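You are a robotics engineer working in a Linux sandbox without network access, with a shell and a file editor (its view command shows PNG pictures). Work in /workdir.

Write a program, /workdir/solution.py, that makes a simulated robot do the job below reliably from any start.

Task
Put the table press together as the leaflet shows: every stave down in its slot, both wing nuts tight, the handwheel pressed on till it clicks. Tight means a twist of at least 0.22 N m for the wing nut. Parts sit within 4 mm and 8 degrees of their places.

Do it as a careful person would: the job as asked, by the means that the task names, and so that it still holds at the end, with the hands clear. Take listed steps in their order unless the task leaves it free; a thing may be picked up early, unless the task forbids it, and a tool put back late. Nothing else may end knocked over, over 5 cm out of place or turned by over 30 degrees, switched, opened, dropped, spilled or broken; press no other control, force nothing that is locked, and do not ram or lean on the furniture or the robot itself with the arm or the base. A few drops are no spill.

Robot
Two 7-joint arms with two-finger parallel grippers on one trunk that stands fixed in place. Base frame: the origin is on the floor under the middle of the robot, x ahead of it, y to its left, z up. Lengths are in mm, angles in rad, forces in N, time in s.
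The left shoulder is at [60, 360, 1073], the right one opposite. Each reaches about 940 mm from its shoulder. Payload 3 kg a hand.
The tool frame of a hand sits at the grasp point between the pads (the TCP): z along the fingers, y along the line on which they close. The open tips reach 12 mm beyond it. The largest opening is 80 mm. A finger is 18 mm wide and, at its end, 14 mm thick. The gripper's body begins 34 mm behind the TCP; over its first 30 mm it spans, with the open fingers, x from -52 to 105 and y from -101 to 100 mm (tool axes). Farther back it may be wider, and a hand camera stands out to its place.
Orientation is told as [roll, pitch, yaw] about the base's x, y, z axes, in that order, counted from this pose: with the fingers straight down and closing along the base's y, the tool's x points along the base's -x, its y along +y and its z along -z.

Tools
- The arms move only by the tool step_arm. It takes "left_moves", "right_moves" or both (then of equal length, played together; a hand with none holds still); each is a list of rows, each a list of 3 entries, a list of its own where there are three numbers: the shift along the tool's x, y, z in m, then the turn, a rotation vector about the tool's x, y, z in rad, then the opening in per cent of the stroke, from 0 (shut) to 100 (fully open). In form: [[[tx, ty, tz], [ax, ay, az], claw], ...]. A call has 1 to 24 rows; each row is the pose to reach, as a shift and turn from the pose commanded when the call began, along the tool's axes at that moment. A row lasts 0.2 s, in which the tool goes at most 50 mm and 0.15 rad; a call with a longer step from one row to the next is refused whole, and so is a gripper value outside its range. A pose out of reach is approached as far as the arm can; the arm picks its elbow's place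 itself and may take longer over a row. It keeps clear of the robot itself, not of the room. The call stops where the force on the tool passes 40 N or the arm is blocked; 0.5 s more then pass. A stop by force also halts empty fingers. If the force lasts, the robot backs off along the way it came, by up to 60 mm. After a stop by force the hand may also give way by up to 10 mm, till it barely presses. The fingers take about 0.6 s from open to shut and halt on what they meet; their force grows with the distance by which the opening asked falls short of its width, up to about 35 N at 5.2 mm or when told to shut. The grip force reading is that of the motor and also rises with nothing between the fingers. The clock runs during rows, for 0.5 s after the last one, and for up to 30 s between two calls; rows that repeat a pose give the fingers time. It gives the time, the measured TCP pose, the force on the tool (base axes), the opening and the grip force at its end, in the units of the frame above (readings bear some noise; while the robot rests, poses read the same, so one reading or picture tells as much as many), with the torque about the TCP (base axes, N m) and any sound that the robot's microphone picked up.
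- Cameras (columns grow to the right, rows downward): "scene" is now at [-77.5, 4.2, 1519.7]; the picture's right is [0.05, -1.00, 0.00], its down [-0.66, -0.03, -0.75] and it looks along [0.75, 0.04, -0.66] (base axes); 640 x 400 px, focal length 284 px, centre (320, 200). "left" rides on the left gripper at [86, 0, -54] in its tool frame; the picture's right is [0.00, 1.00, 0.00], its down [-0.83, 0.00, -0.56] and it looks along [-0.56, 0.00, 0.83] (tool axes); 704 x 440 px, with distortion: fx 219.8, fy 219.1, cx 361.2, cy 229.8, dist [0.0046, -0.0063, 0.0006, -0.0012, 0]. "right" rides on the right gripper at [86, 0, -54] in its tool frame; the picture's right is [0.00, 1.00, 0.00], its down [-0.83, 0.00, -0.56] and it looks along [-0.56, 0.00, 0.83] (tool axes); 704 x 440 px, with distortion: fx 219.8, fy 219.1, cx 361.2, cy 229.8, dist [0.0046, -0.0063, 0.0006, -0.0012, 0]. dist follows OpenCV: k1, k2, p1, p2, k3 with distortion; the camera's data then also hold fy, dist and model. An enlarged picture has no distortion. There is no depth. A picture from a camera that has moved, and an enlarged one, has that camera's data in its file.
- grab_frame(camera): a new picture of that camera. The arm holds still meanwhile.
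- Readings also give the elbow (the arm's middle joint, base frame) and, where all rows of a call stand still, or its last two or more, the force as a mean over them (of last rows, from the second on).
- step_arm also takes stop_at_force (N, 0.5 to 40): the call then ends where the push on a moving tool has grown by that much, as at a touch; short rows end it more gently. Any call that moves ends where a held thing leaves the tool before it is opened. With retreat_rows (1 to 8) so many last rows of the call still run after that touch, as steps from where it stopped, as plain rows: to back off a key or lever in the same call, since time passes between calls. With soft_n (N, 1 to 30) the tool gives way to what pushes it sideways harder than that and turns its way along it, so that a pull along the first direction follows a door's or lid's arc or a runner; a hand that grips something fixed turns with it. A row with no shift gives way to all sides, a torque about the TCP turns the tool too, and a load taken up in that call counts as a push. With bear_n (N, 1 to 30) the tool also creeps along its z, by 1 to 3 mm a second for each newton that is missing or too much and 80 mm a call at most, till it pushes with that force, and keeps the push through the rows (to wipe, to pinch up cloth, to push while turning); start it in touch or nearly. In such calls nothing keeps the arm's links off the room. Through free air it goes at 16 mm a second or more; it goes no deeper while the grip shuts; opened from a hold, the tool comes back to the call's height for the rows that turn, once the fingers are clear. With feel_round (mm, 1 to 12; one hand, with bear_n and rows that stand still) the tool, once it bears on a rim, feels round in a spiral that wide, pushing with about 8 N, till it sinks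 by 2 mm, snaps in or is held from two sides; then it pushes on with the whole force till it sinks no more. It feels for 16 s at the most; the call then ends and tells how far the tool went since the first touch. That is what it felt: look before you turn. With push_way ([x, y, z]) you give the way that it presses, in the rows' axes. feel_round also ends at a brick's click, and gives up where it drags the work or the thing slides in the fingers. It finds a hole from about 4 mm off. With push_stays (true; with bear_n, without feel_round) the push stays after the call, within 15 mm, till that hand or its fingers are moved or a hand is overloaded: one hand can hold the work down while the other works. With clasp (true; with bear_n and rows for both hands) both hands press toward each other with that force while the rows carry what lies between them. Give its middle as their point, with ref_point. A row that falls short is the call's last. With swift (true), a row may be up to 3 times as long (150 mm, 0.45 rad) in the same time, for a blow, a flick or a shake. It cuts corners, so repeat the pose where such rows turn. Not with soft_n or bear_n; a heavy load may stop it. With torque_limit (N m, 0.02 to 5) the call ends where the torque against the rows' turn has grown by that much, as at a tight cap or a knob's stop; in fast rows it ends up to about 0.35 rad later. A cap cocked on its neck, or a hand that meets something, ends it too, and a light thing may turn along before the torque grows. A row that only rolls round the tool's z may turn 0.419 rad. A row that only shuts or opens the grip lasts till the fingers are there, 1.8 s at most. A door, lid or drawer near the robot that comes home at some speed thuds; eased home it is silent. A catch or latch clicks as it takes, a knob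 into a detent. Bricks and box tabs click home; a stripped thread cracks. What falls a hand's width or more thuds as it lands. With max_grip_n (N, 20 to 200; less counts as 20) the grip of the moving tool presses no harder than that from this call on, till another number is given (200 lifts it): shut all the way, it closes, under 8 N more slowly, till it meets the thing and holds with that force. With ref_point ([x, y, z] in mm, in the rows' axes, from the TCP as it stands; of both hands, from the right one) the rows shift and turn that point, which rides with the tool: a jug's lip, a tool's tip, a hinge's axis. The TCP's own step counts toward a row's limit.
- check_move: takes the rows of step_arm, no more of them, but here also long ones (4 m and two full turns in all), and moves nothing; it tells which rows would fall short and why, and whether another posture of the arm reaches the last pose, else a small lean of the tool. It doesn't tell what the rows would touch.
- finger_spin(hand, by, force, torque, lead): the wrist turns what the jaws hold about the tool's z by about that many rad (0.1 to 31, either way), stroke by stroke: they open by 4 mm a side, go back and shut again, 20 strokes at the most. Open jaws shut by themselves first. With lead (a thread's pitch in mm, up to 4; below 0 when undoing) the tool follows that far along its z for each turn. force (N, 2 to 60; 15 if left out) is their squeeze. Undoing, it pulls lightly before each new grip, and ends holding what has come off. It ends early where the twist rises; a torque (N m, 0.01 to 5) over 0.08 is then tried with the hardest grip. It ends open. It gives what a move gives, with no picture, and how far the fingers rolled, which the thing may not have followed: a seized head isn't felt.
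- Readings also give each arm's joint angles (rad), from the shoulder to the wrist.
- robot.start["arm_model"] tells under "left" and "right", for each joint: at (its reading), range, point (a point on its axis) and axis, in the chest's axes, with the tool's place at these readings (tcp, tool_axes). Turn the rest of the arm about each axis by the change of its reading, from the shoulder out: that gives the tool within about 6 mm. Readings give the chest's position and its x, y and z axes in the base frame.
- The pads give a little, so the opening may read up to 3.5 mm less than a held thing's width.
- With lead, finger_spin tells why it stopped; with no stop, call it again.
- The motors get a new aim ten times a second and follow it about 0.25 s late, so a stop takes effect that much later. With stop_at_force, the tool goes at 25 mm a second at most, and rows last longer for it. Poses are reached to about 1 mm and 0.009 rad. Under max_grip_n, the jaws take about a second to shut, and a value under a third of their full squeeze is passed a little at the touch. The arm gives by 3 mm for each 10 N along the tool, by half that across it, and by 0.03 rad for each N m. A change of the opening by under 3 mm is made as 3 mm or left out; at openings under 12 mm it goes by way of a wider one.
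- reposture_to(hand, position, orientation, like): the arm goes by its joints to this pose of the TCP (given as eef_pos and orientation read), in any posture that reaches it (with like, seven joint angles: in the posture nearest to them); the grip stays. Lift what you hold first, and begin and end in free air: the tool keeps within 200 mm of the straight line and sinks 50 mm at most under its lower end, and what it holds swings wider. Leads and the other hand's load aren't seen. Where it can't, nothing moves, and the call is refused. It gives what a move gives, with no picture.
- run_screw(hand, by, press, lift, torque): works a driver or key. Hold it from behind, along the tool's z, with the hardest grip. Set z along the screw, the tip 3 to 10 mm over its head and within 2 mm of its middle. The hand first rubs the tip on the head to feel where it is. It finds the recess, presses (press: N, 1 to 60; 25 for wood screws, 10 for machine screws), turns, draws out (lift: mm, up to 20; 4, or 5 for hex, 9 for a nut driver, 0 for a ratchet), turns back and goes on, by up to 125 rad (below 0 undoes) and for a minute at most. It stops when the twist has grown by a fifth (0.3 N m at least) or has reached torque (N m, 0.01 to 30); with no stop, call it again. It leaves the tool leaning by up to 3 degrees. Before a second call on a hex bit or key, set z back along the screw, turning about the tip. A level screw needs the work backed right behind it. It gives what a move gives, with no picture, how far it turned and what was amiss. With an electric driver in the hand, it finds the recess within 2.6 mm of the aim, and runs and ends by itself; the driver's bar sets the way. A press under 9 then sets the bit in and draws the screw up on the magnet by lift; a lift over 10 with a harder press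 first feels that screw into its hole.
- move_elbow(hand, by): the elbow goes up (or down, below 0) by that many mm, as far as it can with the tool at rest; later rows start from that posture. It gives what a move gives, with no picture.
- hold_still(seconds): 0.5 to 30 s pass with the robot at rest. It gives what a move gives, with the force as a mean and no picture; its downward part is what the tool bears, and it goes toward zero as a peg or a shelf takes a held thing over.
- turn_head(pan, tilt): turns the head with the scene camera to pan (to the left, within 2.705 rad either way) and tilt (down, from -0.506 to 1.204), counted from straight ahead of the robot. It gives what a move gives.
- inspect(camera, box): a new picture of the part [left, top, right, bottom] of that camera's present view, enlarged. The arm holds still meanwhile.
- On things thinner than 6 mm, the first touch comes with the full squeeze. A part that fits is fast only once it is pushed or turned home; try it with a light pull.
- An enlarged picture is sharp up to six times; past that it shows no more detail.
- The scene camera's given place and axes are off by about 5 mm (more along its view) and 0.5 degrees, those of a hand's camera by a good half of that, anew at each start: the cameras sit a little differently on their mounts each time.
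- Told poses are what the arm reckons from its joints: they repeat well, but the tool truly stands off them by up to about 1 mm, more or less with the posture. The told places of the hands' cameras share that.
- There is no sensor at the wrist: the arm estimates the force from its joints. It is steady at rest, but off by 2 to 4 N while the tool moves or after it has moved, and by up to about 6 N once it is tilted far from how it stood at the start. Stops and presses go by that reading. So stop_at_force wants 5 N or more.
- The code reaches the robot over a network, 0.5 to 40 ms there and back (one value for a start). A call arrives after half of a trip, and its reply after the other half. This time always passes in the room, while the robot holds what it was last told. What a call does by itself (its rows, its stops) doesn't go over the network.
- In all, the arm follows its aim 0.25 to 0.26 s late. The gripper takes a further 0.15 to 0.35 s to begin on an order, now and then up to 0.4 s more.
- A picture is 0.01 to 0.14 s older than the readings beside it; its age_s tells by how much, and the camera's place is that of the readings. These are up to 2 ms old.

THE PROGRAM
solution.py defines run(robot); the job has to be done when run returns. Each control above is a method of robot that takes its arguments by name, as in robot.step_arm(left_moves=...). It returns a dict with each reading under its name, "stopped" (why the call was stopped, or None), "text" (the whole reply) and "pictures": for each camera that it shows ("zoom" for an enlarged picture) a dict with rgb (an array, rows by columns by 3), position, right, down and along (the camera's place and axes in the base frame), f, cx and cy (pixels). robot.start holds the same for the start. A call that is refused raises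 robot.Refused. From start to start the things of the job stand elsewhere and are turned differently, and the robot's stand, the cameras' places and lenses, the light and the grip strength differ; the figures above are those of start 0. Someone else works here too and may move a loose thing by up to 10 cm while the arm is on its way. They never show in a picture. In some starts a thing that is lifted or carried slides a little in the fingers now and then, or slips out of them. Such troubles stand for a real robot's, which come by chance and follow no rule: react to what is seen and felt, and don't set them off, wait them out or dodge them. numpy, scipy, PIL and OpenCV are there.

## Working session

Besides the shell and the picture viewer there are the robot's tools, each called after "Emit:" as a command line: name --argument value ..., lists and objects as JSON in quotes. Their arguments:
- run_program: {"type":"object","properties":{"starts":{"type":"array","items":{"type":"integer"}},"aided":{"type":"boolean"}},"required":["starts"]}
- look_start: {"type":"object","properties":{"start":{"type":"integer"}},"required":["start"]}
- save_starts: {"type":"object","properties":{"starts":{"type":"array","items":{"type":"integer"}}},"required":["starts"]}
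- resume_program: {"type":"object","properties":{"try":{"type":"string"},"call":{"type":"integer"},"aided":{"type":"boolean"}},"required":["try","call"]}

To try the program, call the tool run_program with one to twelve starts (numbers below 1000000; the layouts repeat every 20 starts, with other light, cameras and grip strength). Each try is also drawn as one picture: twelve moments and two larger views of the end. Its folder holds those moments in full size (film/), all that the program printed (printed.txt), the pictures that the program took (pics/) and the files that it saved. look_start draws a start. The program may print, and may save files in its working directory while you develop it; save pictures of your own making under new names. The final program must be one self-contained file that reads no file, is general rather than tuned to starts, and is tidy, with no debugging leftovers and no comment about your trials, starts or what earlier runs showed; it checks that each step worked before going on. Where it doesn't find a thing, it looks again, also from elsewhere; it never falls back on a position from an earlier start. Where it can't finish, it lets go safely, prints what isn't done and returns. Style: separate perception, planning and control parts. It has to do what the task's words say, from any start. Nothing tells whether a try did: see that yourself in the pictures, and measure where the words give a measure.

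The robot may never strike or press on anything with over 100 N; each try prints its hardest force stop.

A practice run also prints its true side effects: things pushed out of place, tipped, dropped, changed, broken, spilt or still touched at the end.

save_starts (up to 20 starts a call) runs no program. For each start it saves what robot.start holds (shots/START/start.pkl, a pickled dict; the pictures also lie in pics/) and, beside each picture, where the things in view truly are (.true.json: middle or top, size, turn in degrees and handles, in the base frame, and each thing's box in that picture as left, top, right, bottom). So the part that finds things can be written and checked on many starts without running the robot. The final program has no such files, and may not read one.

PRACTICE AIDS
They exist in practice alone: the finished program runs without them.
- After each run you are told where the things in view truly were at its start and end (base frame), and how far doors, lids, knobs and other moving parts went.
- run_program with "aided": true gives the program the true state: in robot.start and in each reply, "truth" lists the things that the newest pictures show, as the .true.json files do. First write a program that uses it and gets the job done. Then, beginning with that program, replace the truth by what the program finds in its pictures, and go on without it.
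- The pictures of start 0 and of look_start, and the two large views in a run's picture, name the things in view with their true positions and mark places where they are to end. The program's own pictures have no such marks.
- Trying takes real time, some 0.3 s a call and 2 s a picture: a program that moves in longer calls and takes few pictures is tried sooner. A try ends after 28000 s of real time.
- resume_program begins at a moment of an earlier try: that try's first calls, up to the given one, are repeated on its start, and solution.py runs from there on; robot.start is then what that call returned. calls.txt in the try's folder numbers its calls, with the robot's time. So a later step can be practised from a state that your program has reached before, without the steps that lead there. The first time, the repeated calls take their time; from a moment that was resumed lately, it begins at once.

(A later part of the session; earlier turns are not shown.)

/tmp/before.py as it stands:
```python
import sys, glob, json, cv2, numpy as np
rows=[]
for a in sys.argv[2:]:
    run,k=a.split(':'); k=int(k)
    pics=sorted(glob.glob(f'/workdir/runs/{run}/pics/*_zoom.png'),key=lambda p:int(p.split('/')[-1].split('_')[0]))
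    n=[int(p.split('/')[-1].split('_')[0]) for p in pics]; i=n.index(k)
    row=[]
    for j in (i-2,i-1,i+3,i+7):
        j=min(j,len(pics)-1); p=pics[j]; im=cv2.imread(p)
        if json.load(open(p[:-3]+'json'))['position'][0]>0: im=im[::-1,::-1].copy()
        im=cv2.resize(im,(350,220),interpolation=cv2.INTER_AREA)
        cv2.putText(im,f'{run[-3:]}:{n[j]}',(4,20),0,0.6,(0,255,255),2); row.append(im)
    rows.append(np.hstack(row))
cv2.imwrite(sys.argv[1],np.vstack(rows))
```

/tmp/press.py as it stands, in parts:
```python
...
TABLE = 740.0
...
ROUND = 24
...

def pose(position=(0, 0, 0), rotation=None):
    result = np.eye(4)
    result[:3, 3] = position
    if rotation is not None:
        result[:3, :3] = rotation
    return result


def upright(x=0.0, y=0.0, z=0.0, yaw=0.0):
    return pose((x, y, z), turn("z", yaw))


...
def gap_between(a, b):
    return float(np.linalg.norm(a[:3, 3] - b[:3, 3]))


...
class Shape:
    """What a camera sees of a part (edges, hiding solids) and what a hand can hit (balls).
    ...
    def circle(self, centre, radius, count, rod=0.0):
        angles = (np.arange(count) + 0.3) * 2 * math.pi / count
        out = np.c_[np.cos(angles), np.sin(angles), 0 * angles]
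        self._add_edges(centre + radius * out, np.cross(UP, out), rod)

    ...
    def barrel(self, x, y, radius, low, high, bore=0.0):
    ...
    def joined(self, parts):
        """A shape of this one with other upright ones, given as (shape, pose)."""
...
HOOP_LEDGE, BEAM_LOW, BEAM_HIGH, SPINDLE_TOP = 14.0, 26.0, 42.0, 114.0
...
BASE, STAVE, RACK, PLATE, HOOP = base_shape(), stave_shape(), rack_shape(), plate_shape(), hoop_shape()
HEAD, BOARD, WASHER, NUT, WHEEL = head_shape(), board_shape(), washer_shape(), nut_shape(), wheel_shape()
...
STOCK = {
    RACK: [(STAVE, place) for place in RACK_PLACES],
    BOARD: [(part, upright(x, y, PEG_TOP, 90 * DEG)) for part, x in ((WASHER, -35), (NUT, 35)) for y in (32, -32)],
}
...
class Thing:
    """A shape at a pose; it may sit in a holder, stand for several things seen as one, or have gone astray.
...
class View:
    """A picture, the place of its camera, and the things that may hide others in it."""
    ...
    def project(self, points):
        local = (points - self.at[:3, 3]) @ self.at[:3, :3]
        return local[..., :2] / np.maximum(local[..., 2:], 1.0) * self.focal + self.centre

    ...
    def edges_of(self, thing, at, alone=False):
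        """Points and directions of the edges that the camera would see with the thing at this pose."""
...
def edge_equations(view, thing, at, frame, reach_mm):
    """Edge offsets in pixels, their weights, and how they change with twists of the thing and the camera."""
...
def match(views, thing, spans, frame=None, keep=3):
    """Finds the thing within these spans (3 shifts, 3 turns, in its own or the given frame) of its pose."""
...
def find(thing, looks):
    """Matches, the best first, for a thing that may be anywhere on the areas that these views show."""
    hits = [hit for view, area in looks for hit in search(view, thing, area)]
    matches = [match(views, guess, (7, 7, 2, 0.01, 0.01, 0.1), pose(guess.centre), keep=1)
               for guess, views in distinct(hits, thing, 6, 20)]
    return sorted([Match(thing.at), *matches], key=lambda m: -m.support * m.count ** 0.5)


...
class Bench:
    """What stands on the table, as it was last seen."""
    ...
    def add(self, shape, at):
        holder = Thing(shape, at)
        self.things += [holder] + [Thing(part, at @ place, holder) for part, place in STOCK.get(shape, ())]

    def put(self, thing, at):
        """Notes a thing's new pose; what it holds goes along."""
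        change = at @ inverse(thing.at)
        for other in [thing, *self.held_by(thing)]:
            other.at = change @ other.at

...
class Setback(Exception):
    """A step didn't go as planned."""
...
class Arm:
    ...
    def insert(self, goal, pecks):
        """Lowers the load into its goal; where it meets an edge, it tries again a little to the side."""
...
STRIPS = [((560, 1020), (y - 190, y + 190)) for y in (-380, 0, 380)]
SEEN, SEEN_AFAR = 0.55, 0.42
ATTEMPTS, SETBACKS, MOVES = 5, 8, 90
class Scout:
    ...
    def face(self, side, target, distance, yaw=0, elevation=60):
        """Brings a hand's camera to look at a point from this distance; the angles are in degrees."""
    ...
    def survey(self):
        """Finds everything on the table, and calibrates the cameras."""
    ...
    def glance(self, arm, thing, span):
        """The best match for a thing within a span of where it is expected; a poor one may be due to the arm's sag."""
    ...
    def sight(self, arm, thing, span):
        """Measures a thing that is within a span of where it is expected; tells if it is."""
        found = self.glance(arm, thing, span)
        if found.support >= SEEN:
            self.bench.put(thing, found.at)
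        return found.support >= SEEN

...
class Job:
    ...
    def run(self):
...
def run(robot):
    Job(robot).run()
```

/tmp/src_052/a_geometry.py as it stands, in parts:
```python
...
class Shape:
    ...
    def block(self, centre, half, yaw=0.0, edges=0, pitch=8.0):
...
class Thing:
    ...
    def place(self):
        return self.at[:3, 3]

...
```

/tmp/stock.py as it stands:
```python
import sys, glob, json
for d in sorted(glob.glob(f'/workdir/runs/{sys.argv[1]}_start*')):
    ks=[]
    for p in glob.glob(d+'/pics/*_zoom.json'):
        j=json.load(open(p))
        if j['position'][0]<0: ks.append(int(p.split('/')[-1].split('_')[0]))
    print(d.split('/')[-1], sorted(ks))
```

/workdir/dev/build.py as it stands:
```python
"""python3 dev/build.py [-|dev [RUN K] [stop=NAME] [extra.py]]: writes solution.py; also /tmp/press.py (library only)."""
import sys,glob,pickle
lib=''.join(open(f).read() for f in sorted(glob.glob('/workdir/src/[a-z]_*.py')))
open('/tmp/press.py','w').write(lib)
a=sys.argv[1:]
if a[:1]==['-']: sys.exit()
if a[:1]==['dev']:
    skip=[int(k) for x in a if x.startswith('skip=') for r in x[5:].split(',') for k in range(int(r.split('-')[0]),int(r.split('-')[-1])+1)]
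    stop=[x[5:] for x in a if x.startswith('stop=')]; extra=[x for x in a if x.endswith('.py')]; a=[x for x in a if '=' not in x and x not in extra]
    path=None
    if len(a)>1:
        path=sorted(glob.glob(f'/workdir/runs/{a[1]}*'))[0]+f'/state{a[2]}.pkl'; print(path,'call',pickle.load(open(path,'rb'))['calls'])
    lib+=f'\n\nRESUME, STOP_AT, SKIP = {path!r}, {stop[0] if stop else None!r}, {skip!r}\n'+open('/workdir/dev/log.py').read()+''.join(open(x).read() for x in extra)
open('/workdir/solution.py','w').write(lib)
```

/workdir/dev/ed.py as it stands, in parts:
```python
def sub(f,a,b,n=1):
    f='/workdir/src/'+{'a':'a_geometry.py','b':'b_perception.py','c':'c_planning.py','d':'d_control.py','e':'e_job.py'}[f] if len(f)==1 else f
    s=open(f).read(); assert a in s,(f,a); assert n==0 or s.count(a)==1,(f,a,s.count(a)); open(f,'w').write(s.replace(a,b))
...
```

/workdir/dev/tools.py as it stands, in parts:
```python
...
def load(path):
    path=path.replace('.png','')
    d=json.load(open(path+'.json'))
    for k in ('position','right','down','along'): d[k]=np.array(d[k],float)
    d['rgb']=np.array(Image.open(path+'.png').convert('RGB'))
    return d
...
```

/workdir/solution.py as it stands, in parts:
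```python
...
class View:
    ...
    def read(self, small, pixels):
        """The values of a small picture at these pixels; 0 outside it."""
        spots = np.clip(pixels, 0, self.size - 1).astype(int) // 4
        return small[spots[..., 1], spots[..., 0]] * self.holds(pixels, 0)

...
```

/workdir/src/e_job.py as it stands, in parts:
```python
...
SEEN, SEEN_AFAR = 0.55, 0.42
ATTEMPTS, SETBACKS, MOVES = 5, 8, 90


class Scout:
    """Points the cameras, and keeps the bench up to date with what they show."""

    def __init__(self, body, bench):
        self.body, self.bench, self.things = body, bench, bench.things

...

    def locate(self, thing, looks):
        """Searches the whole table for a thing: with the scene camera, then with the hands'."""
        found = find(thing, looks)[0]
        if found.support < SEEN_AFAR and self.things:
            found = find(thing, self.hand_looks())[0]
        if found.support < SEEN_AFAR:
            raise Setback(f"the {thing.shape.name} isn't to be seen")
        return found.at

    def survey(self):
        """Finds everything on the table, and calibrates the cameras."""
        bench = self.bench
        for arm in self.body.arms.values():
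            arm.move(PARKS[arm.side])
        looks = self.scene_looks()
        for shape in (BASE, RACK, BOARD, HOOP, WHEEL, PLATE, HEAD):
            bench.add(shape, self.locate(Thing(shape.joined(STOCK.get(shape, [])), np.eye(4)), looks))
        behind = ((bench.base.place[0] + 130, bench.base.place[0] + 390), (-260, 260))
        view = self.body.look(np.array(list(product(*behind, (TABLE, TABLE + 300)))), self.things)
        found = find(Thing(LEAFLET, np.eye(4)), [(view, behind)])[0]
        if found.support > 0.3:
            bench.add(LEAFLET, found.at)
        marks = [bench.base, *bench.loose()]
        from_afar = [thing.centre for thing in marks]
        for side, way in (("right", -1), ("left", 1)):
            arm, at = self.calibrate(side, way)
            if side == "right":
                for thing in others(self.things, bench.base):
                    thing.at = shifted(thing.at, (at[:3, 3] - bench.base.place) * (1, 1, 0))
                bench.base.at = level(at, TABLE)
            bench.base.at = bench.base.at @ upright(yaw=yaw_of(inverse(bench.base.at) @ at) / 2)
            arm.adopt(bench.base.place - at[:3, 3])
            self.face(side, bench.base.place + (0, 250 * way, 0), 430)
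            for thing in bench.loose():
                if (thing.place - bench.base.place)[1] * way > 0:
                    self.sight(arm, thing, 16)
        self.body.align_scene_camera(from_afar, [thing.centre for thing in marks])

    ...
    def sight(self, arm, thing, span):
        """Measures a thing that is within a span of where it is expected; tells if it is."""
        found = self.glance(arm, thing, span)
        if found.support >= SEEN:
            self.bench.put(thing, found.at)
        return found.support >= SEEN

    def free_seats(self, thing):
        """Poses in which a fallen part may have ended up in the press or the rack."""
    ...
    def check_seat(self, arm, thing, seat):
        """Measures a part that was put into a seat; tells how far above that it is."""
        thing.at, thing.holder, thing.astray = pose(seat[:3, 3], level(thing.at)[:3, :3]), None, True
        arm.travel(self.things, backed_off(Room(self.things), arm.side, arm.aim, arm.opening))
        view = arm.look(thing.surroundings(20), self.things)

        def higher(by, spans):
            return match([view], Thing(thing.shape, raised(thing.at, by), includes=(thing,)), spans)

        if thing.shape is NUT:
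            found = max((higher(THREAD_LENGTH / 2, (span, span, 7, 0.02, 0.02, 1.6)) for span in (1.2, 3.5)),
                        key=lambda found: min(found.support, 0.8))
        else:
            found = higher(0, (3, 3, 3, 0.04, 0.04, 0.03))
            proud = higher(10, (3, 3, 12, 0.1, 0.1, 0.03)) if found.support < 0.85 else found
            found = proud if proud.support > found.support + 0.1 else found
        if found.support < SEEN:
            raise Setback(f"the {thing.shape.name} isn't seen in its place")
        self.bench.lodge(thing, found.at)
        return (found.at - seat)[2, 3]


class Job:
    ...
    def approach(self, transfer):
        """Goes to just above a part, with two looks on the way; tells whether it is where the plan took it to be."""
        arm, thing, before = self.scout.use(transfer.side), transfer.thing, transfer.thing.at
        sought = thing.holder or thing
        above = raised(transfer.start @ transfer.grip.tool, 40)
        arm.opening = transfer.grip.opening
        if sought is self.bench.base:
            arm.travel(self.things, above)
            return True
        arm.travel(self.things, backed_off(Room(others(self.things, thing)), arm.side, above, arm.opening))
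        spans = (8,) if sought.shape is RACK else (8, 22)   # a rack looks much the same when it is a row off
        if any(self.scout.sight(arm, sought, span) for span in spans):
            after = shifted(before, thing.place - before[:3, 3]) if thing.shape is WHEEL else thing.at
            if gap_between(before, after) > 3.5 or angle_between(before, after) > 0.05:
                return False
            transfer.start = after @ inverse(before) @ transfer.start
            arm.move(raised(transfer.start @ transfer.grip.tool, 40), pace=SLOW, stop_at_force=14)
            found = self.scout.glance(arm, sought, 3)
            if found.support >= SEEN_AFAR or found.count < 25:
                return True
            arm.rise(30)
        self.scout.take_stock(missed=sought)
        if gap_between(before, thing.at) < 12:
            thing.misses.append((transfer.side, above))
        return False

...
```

```bash
cd /workdir; sed -n '/^def hoop_shape/,/^$/p;/^def wheel_shape/,/^$/p' src/a_geometry.py; sed -n '/^class Shape/,/^def /p' src/a_geometry.py | head -150; cat > /tmp/h1.py <<'E'
import sys; sys.path.insert(0,'/tmp')
from press import *
import json,glob
from PIL import Image
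np.set_printoptions(precision=1, suppress=True)
def pic(p):
    q=json.load(open(p[:-3]+'json')); q['rgb']=np.array(Image.open(p).convert('RGB')); q['position']=np.array(q['position']); return q
out=[]
for k in ('005','020'):
    q=pic(f'/workdir/runs/052_start502/pics/{k}_zoom.png'); v=View(q,np.eye(4),[])
    h=Thing(HOOP,upright(893,301,TABLE))
    ms=find(h,[(v,STRIPS[2])]); print([(m.at[:3,3],round(m.support,2),m.count) for m in ms], v.faint)
    m=match([v],h,(20,20,2,.01,.01,.01)); print(m.at[:3,3],m.support,m.count)
    im=q['rgb'][:,:,::-1].copy(); pts,_=v.edges_of(h,m.at); _,w,_=edge_equations(v,h,m.at,m.at,1.6); c=v.project(m.at[:3,3]).astype(int)
    im=cv2.resize(im,None,fx=3,fy=3)
    for p,ww in zip(v.project(pts),w): cv2.circle(im,tuple(int(3*a+1.5) for a in p),2,(0,255,0) if ww>0.4 else (0,255,255) if ww>0.2 else (0,0,255),-1)
    im=np.pad(im,((300,300),(300,300),(0,0))); out.append(im[3*c[1]+80:3*c[1]+500,3*c[0]:3*c[0]+600])
cv2.imwrite('/tmp/e1.png',np.hstack(out))
E
python3 /tmp/h1.py
```

```text
def hoop_shape():
    shape = Shape("hoop", ROUND)
    for radius, z in ((75.2, 31), (75.2, 0), (60.3, 17)):
        shape.circle((0, 0, z), radius, 56)
    shape.barrel(0, 0, 75.2, 0, 31, bore=73.5)
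    shape.barrel(0, 0, 74, HOOP_LEDGE, 17, bore=60.3)
    return shape

def wheel_shape():
    shape = Shape("handwheel", 6)
    shape.circle((0, 0, 6.2), 40, 40, rod=4.8)
    shape.barrel(0, 0, 43, 3, 9.5, bore=37)
    shape.circle((0, 0, 30), 10.9, 16)
    shape.line((0, 0, 12), (0, 0, 28), 6, rod=13.1)
    shape.barrel(0, 0, 13, 0, 28)
    for k in range(6):
        at = upright(z=6.8, yaw=k * 60 * DEG)
        spoke = carry(at, np.linspace((15, 0, 0), (34, 0, 0), 4))
        shape.line(spoke[0], spoke[-1], 3, rod=2.8)
        shape.add_balls(spoke, 2.8)
    return shape

class Shape:
    """What a camera sees of a part (edges, hiding solids) and what a hand can hit (balls).

    An edge point has a place, a direction and a radius: with a radius it stands
    for one side of the outline of a rod around that point.  A solid has a middle,
    half sizes, a yaw and a bore: it is a box, or a tube if its bore is 0 or more.
    """

    def __init__(self, name, symmetry=1):
        self.name, self.symmetry = name, symmetry
        self.edges = np.zeros((0, 7))
        self.solids = np.zeros((0, 8))
        self.balls = np.zeros((0, 4))

    def _add_edges(self, points, directions, rod):
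        directions = np.broadcast_to(directions, points.shape)
        for radius in (rod, -rod) if rod else (0.0,):
            self.edges = np.vstack([self.edges, np.c_[points, directions, np.full(len(points), radius)]])

    def add_balls(self, points, radius):
        self.balls = np.vstack([self.balls, np.c_[points, np.full(len(points), radius)]])

    def line(self, a, b, count, rod=0.0):
        a, b = np.array(a, float), np.array(b, float)
        self._add_edges(np.linspace(a, b, count + 2)[1:-1], unit(b - a), rod)

    def outline(self, corners, count):
        for a, b in zip(corners, np.roll(corners, -1, 0)):
            self.line(a, b, count)

    def circle(self, centre, radius, count, rod=0.0):
        angles = (np.arange(count) + 0.3) * 2 * math.pi / count
        out = np.c_[np.cos(angles), np.sin(angles), 0 * angles]
        self._add_edges(centre + radius * out, np.cross(UP, out), rod)

    def block(self, centre, half, yaw=0.0, edges=0, pitch=8.0):
        at, half = upright(*centre, yaw), np.array(half, float)
        self.solids = np.vstack([self.solids, np.r_[centre, half, yaw, -1]])
        for k in range(3 if edges else 0):
            for u, v in ((1, 1), (1, -1), (-1, 1), (-1, -1)):
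                a, b = (carry(at, np.roll([end, u, v], k) * half) for end in (1, -1))
                self.line(a, b, max(2, round(edges * math.sqrt(half[k] / half.max()))))
        if pitch:
            axes = [np.linspace(-h, h, math.ceil(2 * h / pitch) + 1) for h in half]
            grid = np.stack(np.meshgrid(*axes), -1).reshape(-1, 3)
            rim = np.isclose(np.abs(grid), half)
            self.add_balls(carry(at, grid[np.isclose(grid[:, 2], half[2]) | (rim.sum(1) > 1)]), 0.0)

    def barrel(self, x, y, radius, low, high, bore=0.0):
        self.solids = np.vstack([self.solids, (x, y, (low + high) / 2, radius, radius, (high - low) / 2, 0, bore)])
        if radius <= 8 and high - low > 2 * radius:
            heights = np.arange(high - radius / 2, low, -5.0)
            self.add_balls(np.c_[np.tile([x, y], (len(heights), 1)), heights], radius)
            return
        rings = [(radius, z) for z in np.linspace(high, low, math.ceil((high - low) / 13) + 1)]
        rings += [(r, high) for r in np.arange(bore, radius - 5, 14.0)]
        for r, z in rings:
            angles = np.linspace(0, 2 * math.pi, math.ceil(r * 0.7) + 1, endpoint=False)
            self.add_balls(np.c_[x + r * np.cos(angles), y + r * np.sin(angles), z + 0 * angles], 0.0)

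    def joined(self, parts):
        """A shape of this one with other upright ones, given as (shape, pose)."""
        whole = Shape(self.name, self.symmetry)
        for shape, at in [(self, np.eye(4)), *parts]:
            edges, solids = shape.edges.copy(), shape.solids.copy()
            edges[:, :3], edges[:, 3:6] = carry(at, edges[:, :3]), edges[:, 3:6] @ at[:3, :3].T
            solids[:, :3], solids[:, 6] = carry(at, solids[:, :3]), solids[:, 6] + yaw_of(at)
            whole.edges, whole.solids = np.vstack([whole.edges, edges]), np.vstack([whole.solids, solids])
        return whole

    def _in_solids(self, points):
        """The points' x, y and z in each solid's own frame, as arrays of points by solids."""
        x, y, z = (points[:, k, None] - self.solids[:, k] for k in range(3))
        cos, sin = np.cos(self.solids[:, 6]), np.sin(self.solids[:, 6])
        return np.stack([cos * x + sin * y, cos * y - sin * x, z])

    def _beyond_solids(self, points):
        """How far the points lie beyond each solid's bounds: two across it, and one in height."""
        local, half, bore = self._in_solids(points), self.solids[:, 3:6].T[:, None], self.solids[:, 7]
        beyond = np.abs(local) - half
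        radius = np.hypot(local[0], local[1])
        beyond[0] = np.where(bore < 0, beyond[0], radius - half[0])
        beyond[1] = np.where(bore < 0, beyond[1], np.where(bore > 0, bore - radius, -99))
        return beyond

    def distance(self, points):
        """How far each point lies outside the nearest solid."""
        beyond = self._beyond_solids(points)
        return (np.sqrt((np.maximum(beyond, 0) ** 2).sum(0)) + np.minimum(beyond.max(0), 0)).min(1)

    def tops(self, points, margin):
        """The height of its top above or below each point, or within a margin of that."""
        over = self._beyond_solids(points)[:2].max(0) < margin
        return np.where(over, self.solids[:, 2] + self.solids[:, 5], -np.inf).max(1)

    @cached_property
    def centre(self):
        volumes = self.solids[:, 3:6].prod(1)
        return volumes @ self.solids[:, :3] / volumes.sum()

    @cached_property
    def radius(self):
        return np.linalg.norm(self.balls[:, :3] - self.centre, axis=1).max()

    def lying(self, rotation):
        """Its pose, turned like this, with its centre over the origin and its lowest point at that height."""
        lowest = (self.balls[:, :3] @ rotation[2] - self.balls[:, 3] * (rotation[2, 2] < 0.9)).min()
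        return pose((*-(rotation @ self.centre)[:2], -lowest), rotation)

    def hides(self, points, eye, skin=0.4):
        """Which of the points it hides from the eye."""
        start, half, bore = self._in_solids(points), self.solids[:, 3:6].T[:, None] - skin, self.solids[:, 7]
        way = self._in_solids(eye[None]) - start + 1e-9
        ends = np.stack([-half - start, half - start]) / way
        enter, leave = ends.min(0), ends.max(0)
        a, b, c = (way[:2] ** 2).sum(0), (start[:2] * way[:2]).sum(0), (start[:2] ** 2).sum(0)

        def within(radius):
            square = b * b - a * (c - radius ** 2)
            root = np.sqrt(np.maximum(square, 0))
            return np.where(square > 0, (-b - root) / a, 9), np.where(square > 0, (root - b) / a, -9)

        first, last = within(half[0])
        enter = np.maximum(np.maximum(enter[2], 0), np.where(bore < 0, enter[:2].max(0), first))
        leave = np.minimum(np.minimum(leave[2], 1), np.where(bore < 0, leave[:2].min(0), last))
        first, last = within(bore + skin)
        return ((leave > enter) & ((bore <= 0) | (first > enter) | (last < leave))).any(1)


# The base is fixed to the table.  Its frame has its origin on the table, and its x points away from the spout.
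TABLE_FRONT, TABLE_SIDE = -240.0, 700.0
POST_Y, POST_SHOULDER, STUD_TOP = 102.0, 184.0, 215.0
SLOT_RADIUS, RING_TOP, SLOT_FLOOR, PLATE_FLOOR = 62.5, 52.5, 34.5, 42.3
STAVE_HALF = np.array([12.5, 4.5, 50.0])
HOOP_LEDGE, BEAM_LOW, BEAM_HIGH, SPINDLE_TOP = 14.0, 26.0, 42.0, 114.0
RACK_FLOOR, RACK_TOP, RACK_PITCH = 8.0, 25.0, 46.0
PEG_TOP, WASHER_HEIGHT, WHEEL_SOCKET = 20.0, 4.0, 14.0
THREAD_LEAD, THREAD_LENGTH = 1.25, 7.0


def base_shape():
[(array([880.5, 285.5, 740. ]), 0.37, 129), (array([638.5, 267.4, 740. ]), 0.31, 135), (array([643.9, 347.1, 740. ]), 0.3, 140), (array([670.9, 273.2, 739.6]), 0.27, 140), (array([905.4, 279.1, 740. ]), 0.23, 128), (array([742.1, 491.8, 740.1]), 0.22, 130), (array([893., 301., 740.]), 0.0, 0)] 1.8039331436157227
[884.2 288.1 739.8] 0.46159179290201446 128
[(array([885.3, 298. , 739.9]), 0.34, 138), (array([867. , 311.4, 740. ]), 0.28, 138), (array([643.7, 322.3, 740. ]), 0.27, 124), (array([644.2, 267.9, 740. ]), 0.26, 131), (array([905. , 310.8, 740. ]), 0.22, 138), (array([758.2, 510.4, 740. ]), 0.07, 136), (array([893., 301., 740.]), 0.0, 0)] 1.9734803438186646
[889.3 299.4 739.8] 0.3678939339415791 138
```

View /tmp/e1.png

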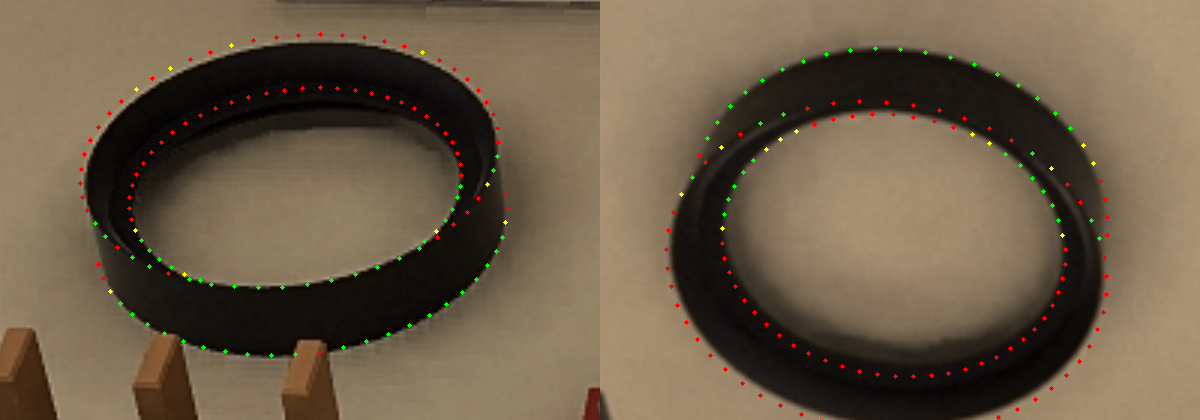

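```bash
cd /workdir; nproc; cat > /tmp/h2.py <<'E'
import sys; sys.path.insert(0,'/tmp')
from press import *
import press
import json,glob
from PIL import Image
from multiprocessing import Pool
np.set_printoptions(precision=2, suppress=True, linewidth=200)
def pic(p):
    q=json.load(open(p[:-3]+'json')); q['rgb']=np.array(Image.open(p).convert('RGB')); q['position']=np.array(q['position']); return q
def hoop(r,top):
    shape = Shape("hoop", ROUND)
    for radius, z in ((r, top), (r, 0), (60.3, 17)):
        shape.circle((0, 0, z), radius, 56)
    shape.barrel(0, 0, r, 0, top, bore=73.5)
    shape.barrel(0, 0, 74, HOOP_LEDGE, 17, bore=60.3)
    return shape
def case(run):
    looks=[(View(pic(f'{run}/pics/{k}_zoom.png'),np.eye(4),[]),a) for k,a in zip(('003','004','005'),STRIPS)]
    b=Bench(); res=[]
    for v,_ in looks: v.screens=b.things
    for shape in (BASE, RACK, BOARD, HOOP, WHEEL, PLATE, HEAD):
        ms=find(Thing(shape.joined(STOCK.get(shape, [])), np.eye(4)), looks); m=ms[0]
        res.append(m.support)
        if shape is HOOP:
            vs=[v for v,a in looks if a[1][0]<=m.at[1,3]<a[1][1]]
            alt=[match(vs,Thing(hoop(r,t),m.at),(7,7,2,.01,.01,.1)).support for r,t in ((75.2,31),(74.7,30.5),(74.4,30))]
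            second=max([x.support for x in ms[1:] if gap_between(x.at,m.at)>40],default=0)
        b.add(shape,m.at)
    return run[-12:],np.array(res),np.array(alt),round(second,2)
if __name__=='__main__':
    runs=sorted(glob.glob('/workdir/runs/052_*')+glob.glob('/workdir/runs/048_*'))
    with Pool(8) as P:
        for r in P.imap(case,runs): print(*r,flush=True)
E
time OMP_NUM_THREADS=1 timeout 200 python3 /tmp/h2.py
```

```text
2
048_start431 [0.53 0.53 0.66 0.55 0.88 0.68 0.7 ] [0.56 0.47 0.41] 0.27
048_start432 [0.59 0.53 0.54 0.4  0.59 0.83 0.57] [0.41 0.5  0.59] 0.17
048_start433 [0.84 0.59 0.69 0.53 0.72 0.77 0.7 ] [0.57 0.7  0.65] 0.27
048_start434 [0.85 0.62 0.7  0.71 0.75 0.79 0.82] [0.73 0.72 0.54] 0.21
048_start435 [0.87 0.66 0.73 0.72 0.77 0.81 0.81] [0.73 0.74 0.59] 0.23
048_start436 [0.86 0.65 0.72 0.72 0.82 0.81 0.8 ] [0.74 0.77 0.73] 0.33
048_start437 [0.88 0.66 0.75 0.81 0.77 0.76 0.9 ] [0.8  0.79 0.57] 0.25
048_start438 [0.85 0.64 0.62 0.72 0.68 0.74 0.82] [0.74 0.79 0.71] 0.31
real	3m20.033s
user	0m0.459s
sys	0m0.069s
```

```bash
cd /workdir; pkill -f h2.py; python3 - <<'E'
import sys; sys.path.insert(0,'dev')
from ed import *
sub('e','''ATTEMPTS, SETBACKS, MOVES = 5, 8, 90

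''','''ATTEMPTS, SETBACKS, MOVES = 5, 8, 90


def least_support(thing):
    """The support with which a thing counts as seen from near; the hoop's inner edges are black on black."""
    return SEEN_AFAR if thing.shape is HOOP else SEEN

''')
block('e','    def locate(self, thing, looks):','    def survey(self):','''    def confirms(self, thing, found):
        """Whether a match from afar is the thing; a faint one is checked with a hand's camera."""
        if found.count and found.support < SEEN_AFAR:
            guess = Thing(thing.shape, found.at, includes=(thing, *thing.includes))
            with suppress(Setback):
                found = self.glance(self.face("left" if guess.place[1] > 0 else "right", guess.place, 380), guess, 24)
        return found.support >= SEEN_AFAR

    def locate(self, thing, looks):
        """Searches the whole table for a thing: with the scene camera, then with the hands'."""
        for get_looks in (lambda: looks, self.hand_looks):
            for found in find(thing, get_looks())[:2]:
                if self.confirms(thing, found):
                    return found.at
        raise Setback(f"the {thing.shape.name} isn't to be seen")

''')
sub('e','''        for shape in (BASE, RACK, BOARD, HOOP, WHEEL, PLATE, HEAD):
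''','''        found = find(Thing(BASE, np.eye(4)), looks)[0]
        if found.support < 0.3:
            raise Setback("the base isn't to be seen")
        bench.add(BASE, found.at)
        for shape in (RACK, BOARD, HOOP, WHEEL, PLATE, HEAD):
''')
sub('e','''        found = self.glance(arm, thing, span)
        if found.support >= SEEN:
            self.bench.put(thing, found.at)
        return found.support >= SEEN
''','''        found = self.glance(arm, thing, span)
        seen = found.support >= least_support(thing)
        if seen:
            self.bench.put(thing, found.at)
        return seen
''')
sub('e','''        if found.support < SEEN:
            raise Setback(f"the {thing.shape.name} isn't seen in its place")''','''        if found.support < least_support(thing):
            raise Setback(f"the {thing.shape.name} isn't seen in its place")''')
sub('e','''        spans = (8,) if sought.shape is RACK else (8, 22)   # a rack looks much the same when it is a row off
        if any(self.scout.sight(arm, sought, span) for span in spans):
''','''        wider = 14 if sought.shape is RACK else 22   # a rack looks much the same when it is a row off
        if self.scout.sight(arm, sought, 8) or self.scout.sight(arm, sought, wider):
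''')
E
sed -n '/^class Thing/,/^def /p' src/a_geometry.py; python3 dev/build.py dev "stop=strainer"
```

```text
class Thing:
    """A shape at a pose; it may sit in a holder, stand for several things seen as one, or have gone astray.

    Its misses are the arms and tool poses with which a transfer of it has failed.
    """
    shape: Shape
    at: np.ndarray
    holder: "Thing" = None
    includes: tuple = ()
    astray: bool = False
    misses: list = field(default_factory=list)

    @property
    def place(self):
        return self.at[:3, 3]

    @property
    def centre(self):
        return carry(self.at, self.shape.centre)

    @property
    def toppled(self):
        return lean_of(self.at) > 6 * DEG

    def sits_in(self, seat):
        """Whether it is down in a seat; a wing nut may be anywhere on its thread."""
        offset, play = (self.at - seat)[:3, 3], THREAD_LENGTH + 4 if self.shape is NUT else 3.2
        return np.hypot(*offset[:2]) < 4 and abs(offset[2]) < play and not self.toppled

    def balls(self):
        return np.c_[carry(self.at, self.shape.balls[:, :3]), self.shape.balls[:, 3]]

    def surroundings(self, margin):
        points = carry(self.at, self.shape.edges[:, :3])
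        return np.vstack([points + step for step in np.vstack([np.eye(3), -np.eye(3)]) * margin])


def others(things, *these):
```

Emit:
run_program --starts '[502,432]'

```text
start 502: the program ran to its end; ended at 78 s after 46 calls; force stops 0; side effects: none; picture: runs/053_start502/film.png
truly, at the start (base frame, mm): strainer plate middle [768.0, 515.0, 754.0], turned 134.0 degrees; hoop middle [893.0, 301.0, 755.0], turned -143.0 degrees; press head middle [846.0, -248.0, 797.0], turned -93.0 degrees; stave middle [602.0, 388.0, 798.0], turned -92.0 degrees; stave middle [601.0, 342.0, 798.0], turned -92.0 degrees; stave middle [600.0, 296.0, 798.0], turned -92.0 degrees; stave middle [599.0, 250.0, 798.0], turned -92.0 degrees; stave middle [648.0, 387.0, 798.0], turned -92.0 degrees; stave middle [647.0, 341.0, 798.0], turned -92.0 degrees; stave middle [646.0, 295.0, 798.0], turned -92.0 degrees; stave middle [645.0, 249.0, 798.0], turned -92.0 degrees; stave middle [694.0, 385.0, 798.0], turned -92.0 degrees; stave middle [693.0, 339.0, 798.0], turned -92.0 degrees; stave middle [692.0, 293.0, 798.0], turned -92.0 degrees; stave middle [691.0, 247.0, 798.0], turned -92.0 degrees; washer middle [621.0, -192.0, 762.0], turned -86.0 degrees
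truly, at the end (base frame, mm): strainer plate middle [768.0, 515.0, 754.0], turned 134.0 degrees; hoop middle [893.0, 301.0, 755.0], turned -143.0 degrees; press head middle [846.0, -248.0, 797.0], turned -93.0 degrees; stave middle [602.0, 388.0, 798.0], turned -92.0 degrees; stave middle [601.0, 342.0, 798.0], turned -92.0 degrees; stave middle [600.0, 296.0, 798.0], turned -92.0 degrees; stave middle [599.0, 250.0, 798.0], turned -92.0 degrees; stave middle [648.0, 387.0, 798.0], turned -92.0 degrees; stave middle [647.0, 341.0, 798.0], turned -92.0 degrees; stave middle [646.0, 295.0, 798.0], turned -92.0 degrees; stave middle [645.0, 249.0, 798.0], turned -92.0 degrees; stave middle [694.0, 385.0, 798.0], turned -92.0 degrees; stave middle [693.0, 339.0, 798.0], turned -92.0 degrees; stave middle [692.0, 293.0, 798.0], turned -92.0 degrees; stave middle [691.0, 247.0, 798.0], turned -92.0 degrees; washer middle [621.0, -192.0, 762.0], turned -86.0 degrees
............................................................................................................................................................................................................................................................................................................................................................................................................................................................................................................................................................................................................................................................................................................................................................................................................................................................................................................................................................................................................................................................................................................................................................................................................................................................................................................................................................................................................................................................................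.......................................................................................................................................................................................................................................................................................................................................................................................................................................................................................................................................................................................................................................................................................................................................................................................................................................................................................................................................................................................................................................................................................................................

start 432: the program ran to its end; ended at 80 s after 46 calls; force stops 0; side effects: none; picture: runs/053_start432/film.png
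truly, at the start (base frame, mm): strainer plate middle [789.0, 472.0, 754.0], turned 13.0 degrees; hoop middle [853.0, 217.0, 755.0], turned -104.0 degrees; press head middle [969.0, -344.0, 797.0], turned 157.0 degrees; stave middle [608.0, 297.0, 798.0], turned -88.0 degrees; stave middle [609.0, 251.0, 798.0], turned -88.0 degrees; stave middle [611.0, 205.0, 798.0], turned -88.0 degrees; stave middle [613.0, 159.0, 798.0], turned -88.0 degrees; stave middle [654.0, 298.0, 798.0], turned -88.0 degrees; stave middle [655.0, 252.0, 798.0], turned -88.0 degrees; stave middle [657.0, 206.0, 798.0], turned -88.0 degrees; stave middle [659.0, 160.0, 798.0], turned -88.0 degrees; stave middle [700.0, 300.0, 798.0], turned -88.0 degrees; stave middle [701.0, 254.0, 798.0], turned -88.0 degrees; stave middle [703.0, 208.0, 798.0], turned -88.0 degrees; stave middle [705.0, 162.0, 798.0], turned -88.0 degrees; washer middle [672.0, -349.0, 762.0], turned -121.0 degrees
truly, at the end (base frame, mm): strainer plate middle [789.0, 472.0, 754.0], turned 13.0 degrees; hoop middle [853.0, 217.0, 755.0], turned -104.0 degrees; press head middle [969.0, -344.0, 797.0], turned 157.0 degrees; stave middle [608.0, 297.0, 798.0], turned -88.0 degrees; stave middle [609.0, 251.0, 798.0], turned -88.0 degrees; stave middle [611.0, 205.0, 798.0], turned -88.0 degrees; stave middle [613.0, 159.0, 798.0], turned -88.0 degrees; stave middle [654.0, 298.0, 798.0], turned -88.0 degrees; stave middle [655.0, 252.0, 798.0], turned -88.0 degrees; stave middle [657.0, 206.0, 798.0], turned -88.0 degrees; stave middle [659.0, 160.0, 798.0], turned -88.0 degrees; stave middle [700.0, 300.0, 798.0], turned -88.0 degrees; stave middle [701.0, 254.0, 798.0], turned -88.0 degrees; stave middle [703.0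, 208.0, 798.0], turned -88.0 degrees; stave middle [705.0, 162.0, 798.0], turned -88.0 degrees; washer middle [672.0, -349.0, 762.0], turned -121.0 degrees
...................................................................................................................................................................................................................................................................................................................................................................................................................................................................................................................................................................................................................................................................................................................................................................................................................................................................................................................................................................................................................................................................................................................................................................................................................................................................................................................................................................................................................................................................................................................................................................................................................................................................................................................................................................................................................................................................................................................................................................................................................................................................................................................................................................................................................................................................................................................................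................................................................................................................................................................................................................................................................
```

```bash
cd /workdir; for d in runs/053_start502 runs/053_start432; do grep -v '^\.\.\.' $d/printed.txt | cut -c1-130; done
```

```text
[5]   find base [779.7  40.5 739.3]r[ 0.   0.4 -0.4] s=0.63 n=475
[5]   find rack [640.  306.7 739.4]r[-0.1 -0.  -2.3] s=0.56 n=767
[5]   find board [ 648.4 -228.1  739.6]r[0.1 0.1 3.9] s=0.70 n=430
[5]   find hoop [880.2 285.6 740. ]r[0. 0. 0.] s=0.38 n=125
[5]   reposture left [-0.2 -0.6 -0.1  2.5 -0.1  1.2 -0.2] -> [-0.1  0.  -0.   2.   0.   1.2 -0.1] 
[9]   see hoop d[ 9.4 12.7 -0. ]r[-0. -0.  0.] s=0.45 n=135
[9]   see hoop d[10.9 13.2 -4.4]r[-0.1  0.3 -0. ] s=0.86 n=135
[9]   find handwheel [601.   72.1 739.8]r[ 0.   0.  33.5] s=0.69 n=133
[9]   find strainer plate [758.5 498.2 739.9]r[-0.  0.  0.] s=0.63 n=101
[9]   find press head [ 832.2 -255.3  739.7]r[ 0.1  0.  -3.2] s=0.67 n=166
[10]   find leaflet [1011.1  122.   739.7]r[0.  0.  0.1] s=0.63 n=77
[12]   reposture right [ 0.1 -0.6 -0.3  2.5 -0.2  1.2 -0.1] -> [-0.   0.  -0.1  1.9  0.   1.2 -0.1] 
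[23] calib [790.   50.3 740.5]r[-0.  0.  0.] [-0.5 -1.6  0.8]r[ 0.1 -0.   0.2]
[23]   see base d[-0. -0.  0.]r[-0. -0. -0.] s=0.97 n=395
[23]   see base d[-0.  0.  0.]r[ 0. -0. -0.] s=0.95 n=430
[23]   see base d[ 0.1 -0.  -0.1]r[-0.  0.  0.] s=0.98 n=386
[23]   adopt right [ 0.   0.  -0.5]
[26]   see board d[-1.  -2.7 -0. ]r[0.  0.  0.3] s=0.84 n=420
[27]   see press head d[ 2.5 -2.  -0.3]r[-0.  0. -0.] s=0.94 n=158
[29]   reposture left [-0.2 -0.6 -0.1  2.5 -0.1  1.2 -0.2] -> [-0.1  0.  -0.   2.   0.   1.2 -0.1] 
[40] calib [790.   50.3 739. ]r[ 0.1  0.  -0. ] [ 1.5  1.8 -1.1]r[-0.2  0.2 -0. ]
[40]   see base d[-0.  0. -0.]r[ 0. -0.  0.] s=0.97 n=396
[40]   see base d[-0.  0. -0.]r[ 0. -0.  0.] s=0.93 n=403
[40]   see base d[0. 0. 0.]r[ 0.  0. -0.] s=0.98 n=392
[40]   adopt left [-0.  -0.1  1. ]
[43]   see rack d[-4.3  0.5  0. ]r[0.1 0.1 0.8] s=0.79 n=702
[44]   see hoop d[ 2.6  6.3 -0.4]r[ 0.   0.1 -0. ] s=0.81 n=138
[45]   see handwheel d[-3.3  0.5 -0.1]r[ 0.  -0.   1.1] s=0.91 n=140
[46]   see strainer plate d[-1.4  6.9  0.1]r[0. 0. 0.] s=0.97 n=100
[46] TIME/STOP
[46] end clock=76.5 real=99 cpu=39 {'match': 17, 'find': 29, 'route': 0}
[5]   find base [785.    9.4 739.3]r[-0.1  0.4 -0.4] s=0.61 n=475
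[5]   find rack [655.2 237.6 739.3]r[0.1 0.  1.8] s=0.54 n=709
[5]   find board [ 678.3 -378.9  740. ]r[ -0.    0.1 -31. ] s=0.53 n=443
[5]   find hoop [849.9 225.2 739.9]r[0. 0. 0.] s=0.41 n=117
[5]   reposture left [-0.1 -0.6 -0.1  2.5 -0.1  1.2 -0.2] -> [-0.1  0.  -0.1  2.   0.   1.2 -0.1] 
[9]   see hoop d[ 5.2 -8.4  0.1]r[0. 0. 0.] s=0.62 n=135
[9]   find handwheel [ 651.1 -129.3  740. ]r[ 0.   0.  48.6] s=0.57 n=136
[9]   find strainer plate [787.4 479.1 739.8]r[-0.  0. -0.] s=0.84 n=100
[9]   find press head [ 957.4 -329.8  739.8]r[ 0.  -0.  67.1] s=0.57 n=168
[10]   find leaflet [1002.2  100.6  739.4]r[ -0.   -0.  -12.7] s=0.51 n=88
[12]   reposture right [-0.  -0.6 -0.2  2.5 -0.1  1.2 -0.2] -> [-0.1  0.  -0.1  2.   0.   1.2 -0.1] 
[23] calib [789.   -0.4 740.1]r[-0.  -0.  -0.1] [-2.4 -2.3 -0.8]r[-0.2  0.1  0.2]
[23]   see base d[-0. -0.  0.]r[-0.  0.  0.] s=0.97 n=398
[23]   see base d[ 0. -0.  0.]r[ 0. -0. -0.] s=0.94 n=415
[23]   see base d[-0.  0.  0.]r[-0.  0.  0.] s=0.98 n=389
[23]   adopt right [ 0.   0.  -0.1]
[26]   see board d[ 5.3 -2.8  0.1]r[ 0.  -0.   0.6] s=0.83 n=430
[27]   see handwheel d[-0.9 -0.  -0.1]r[ 0.  -0.   1.4] s=0.91 n=142
[28]   see press head d[-2.  -6.7 -0.1]r[ 0.1 -0.  -0. ] s=0.92 n=169
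[30]   reposture left [-0.2 -0.6 -0.1  2.5 -0.1  1.2 -0.2] -> [-0.1  0.  -0.   2.  -0.   1.2 -0.1] 
[41] calib [790.4   0.3 740.1]r[-0.  -0.1  0.1] [-0.3 -3.6  5.2]r[0.  0.2 0.1]
[41]   see base d[-0.  -0.   0.2]r[-0.1 -0.   0. ] s=0.96 n=396
[41]   see base d[ 0.  0. -0.]r[ 0. -0. -0.] s=0.91 n=401
[41]   see base d[-0. -0. -0.]r[ 0.  0. -0.] s=0.95 n=388
[41]   adopt left [-1.5 -0.7 -0.1]
[44]   see rack d[-5.6  0.6 -0.4]r[-0.   0.   0.4] s=0.77 n=688
[45]   see hoop d[-3.4  1.7 -0.3]r[ 0.  0. -0.] s=0.66 n=137
[46]   see strainer plate d[-5.4  1.9 -0.3]r[-0.  0.  0.] s=0.96 n=100
[46] TIME/STOP
[46] end clock=78.5 real=100 cpu=40 {'match': 16, 'find': 30, 'route': 0}
```

```bash
cd /workdir; python3 /tmp/stock.py 052 | cut -c1-200; python3 - <<'E'
import glob,json,subprocess
args=[]
for d in sorted(glob.glob('/workdir/runs/052_start*')):
    if d[-3:] in('502','506'): continue
    n=[int(p.split('/')[-1].split('_')[0]) for p in glob.glob(d+'/pics/*_zoom.json') if json.load(open(p))['position'][0]<0]
    n=sorted(n)[4:]
    args+=[f"{d.split('/')[-1]}:{k}" for k in n if k+1 in n and k+2 in n and k-1 not in n]
print(args)
subprocess.run(['python3','/tmp/before.py','/tmp/e1.png',*args[:7]])
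E
```

```text
052_start501 [3, 4, 5, 6]
052_start502 [3, 4, 5, 26, 27, 28, 49, 50, 51, 72, 73, 74, 95, 96, 97, 117, 118, 119, 139, 140, 141, 161, 162, 163]
052_start503 [3, 4, 5, 6, 67, 68, 69, 84, 99]
052_start504 [3, 4, 5, 6]
052_start505 [3, 4, 5, 6, 607, 608, 609, 623, 636]
052_start506 [3, 4, 5, 6, 121, 122, 123, 141, 142, 144, 146, 147, 164, 165, 167, 169, 170, 184, 185, 186, 188, 189, 202, 203, 205, 207, 208, 221, 222, 224, 226, 227, 240, 241, 243, 245, 246, 259, 260]
052_start507 [3, 4, 5, 21, 642, 643, 644]
052_start508 [3, 4, 5, 6]
052_start509 [3, 4, 5, 6, 721, 722, 723, 739, 756]
052_start510 [3, 4, 5, 6]
['052_start503:67', '052_start505:607', '052_start507:642', '052_start509:721']
```

View /tmp/e1.png

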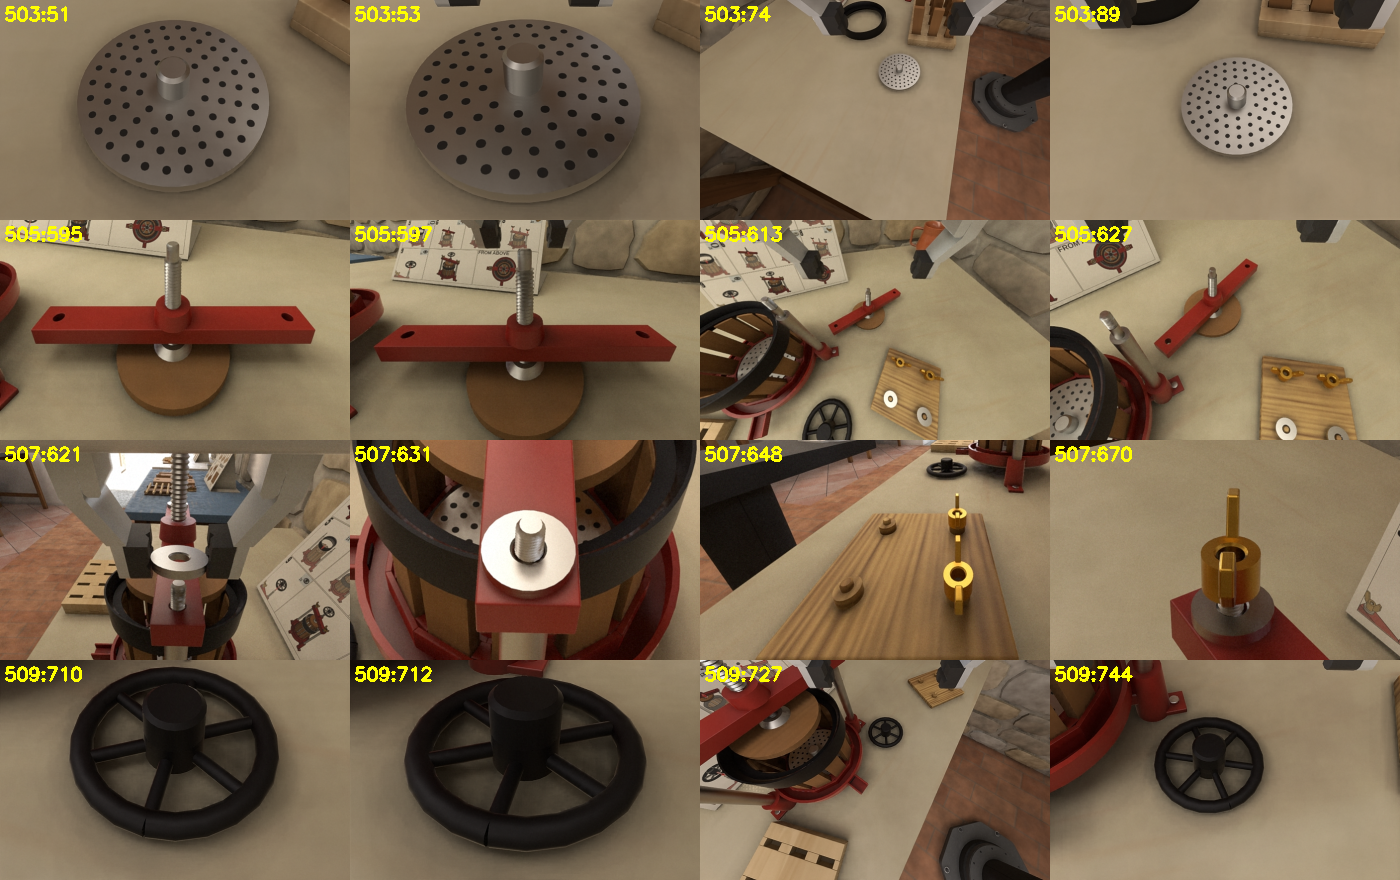

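```bash
cd /workdir; python3 dev/build.py; rm -rf /tmp/src_054; cp -r src /tmp/src_054; awk 'length>120' solution.py; python3 -c "import ast;ast.parse(open('solution.py').read())"; grep -n "open(\|pickle\|LOG\|truth" solution.py; md5sum solution.py; for d in runs/052_* runs/048_*; do echo $d $(stat -c %y $d/solution.py | cut -c12-19) $(ls -tr $d/pics | head -1 | xargs -I{} stat -c %y $d/pics/{} | cut -c12-19) $(stat -c %y $d/film.png | cut -c12-19); done; grep -h "end clock" runs/04[0-2]_*/printed.txt | cut -c1-60 | head -30
```

```text
191d4fd23f663cd60225b1e826abe371  solution.py
runs/052_start501 08:27:03 00:00:00 00:00:00
runs/052_start502 08:27:34 00:00:00 00:00:00
runs/052_start503 08:26:25 00:00:00 00:00:00
runs/052_start504 08:27:11 00:00:00 00:00:00
runs/052_start505 08:26:26 00:00:00 00:00:00
runs/052_start506 08:27:29 00:00:00 00:00:00
runs/052_start507 08:27:10 00:00:00 00:00:00
runs/052_start508 08:27:09 00:00:00 00:00:00
runs/052_start509 08:26:27 00:00:00 00:00:00
runs/052_start510 08:26:21 00:00:00 00:00:00
runs/048_start431 07:19:17 00:00:00 00:00:00
runs/048_start432 07:19:06 00:00:00 00:00:00
runs/048_start433 07:20:06 00:00:00 00:00:00
runs/048_start434 07:18:19 00:00:00 00:00:00
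runs/048_start435 07:20:03 00:00:00 00:00:00
runs/048_start436 07:18:19 00:00:00 00:00:00
runs/048_start437 07:19:16 00:00:00 00:00:00
runs/048_start438 07:18:19 00:00:00 00:00:00
runs/048_start439 07:19:08 00:00:00 00:00:00
runs/048_start440 07:18:19 00:00:00 00:00:00
[672] end clock=1085.0 real=1752 cpu=254 {'match': 81, 'find
[638] end clock=1039.8 real=1853 cpu=280 {'match': 83, 'find
[691] end clock=1130.5 real=2031 cpu=330 {'match': 101, 'fin
[924] end clock=1513.4 real=2763 cpu=544 {'match': 107, 'fin
[865] end clock=1386.6 real=2443 cpu=415 {'match': 88, 'find
[825] end clock=1351.4 real=2316 cpu=401 {'match': 122, 'fin
[1073] end clock=1877.9 real=3034 cpu=642 {'match': 260, 'fi
[687] end clock=1141.8 real=2119 cpu=394 {'match': 108, 'fin
[685] end clock=1144.2 real=2062 cpu=345 {'match': 111, 'fin
[722] end clock=1155.2 real=2000 cpu=317 {'match': 108, 'fin
[655] end clock=1065.1 real=1817 cpu=269 {'match': 82, 'find
[831] end clock=1341.7 real=974
[637] end clock=1132.2 real=1150 cpu=417 {'plan': 0, 'route'
```

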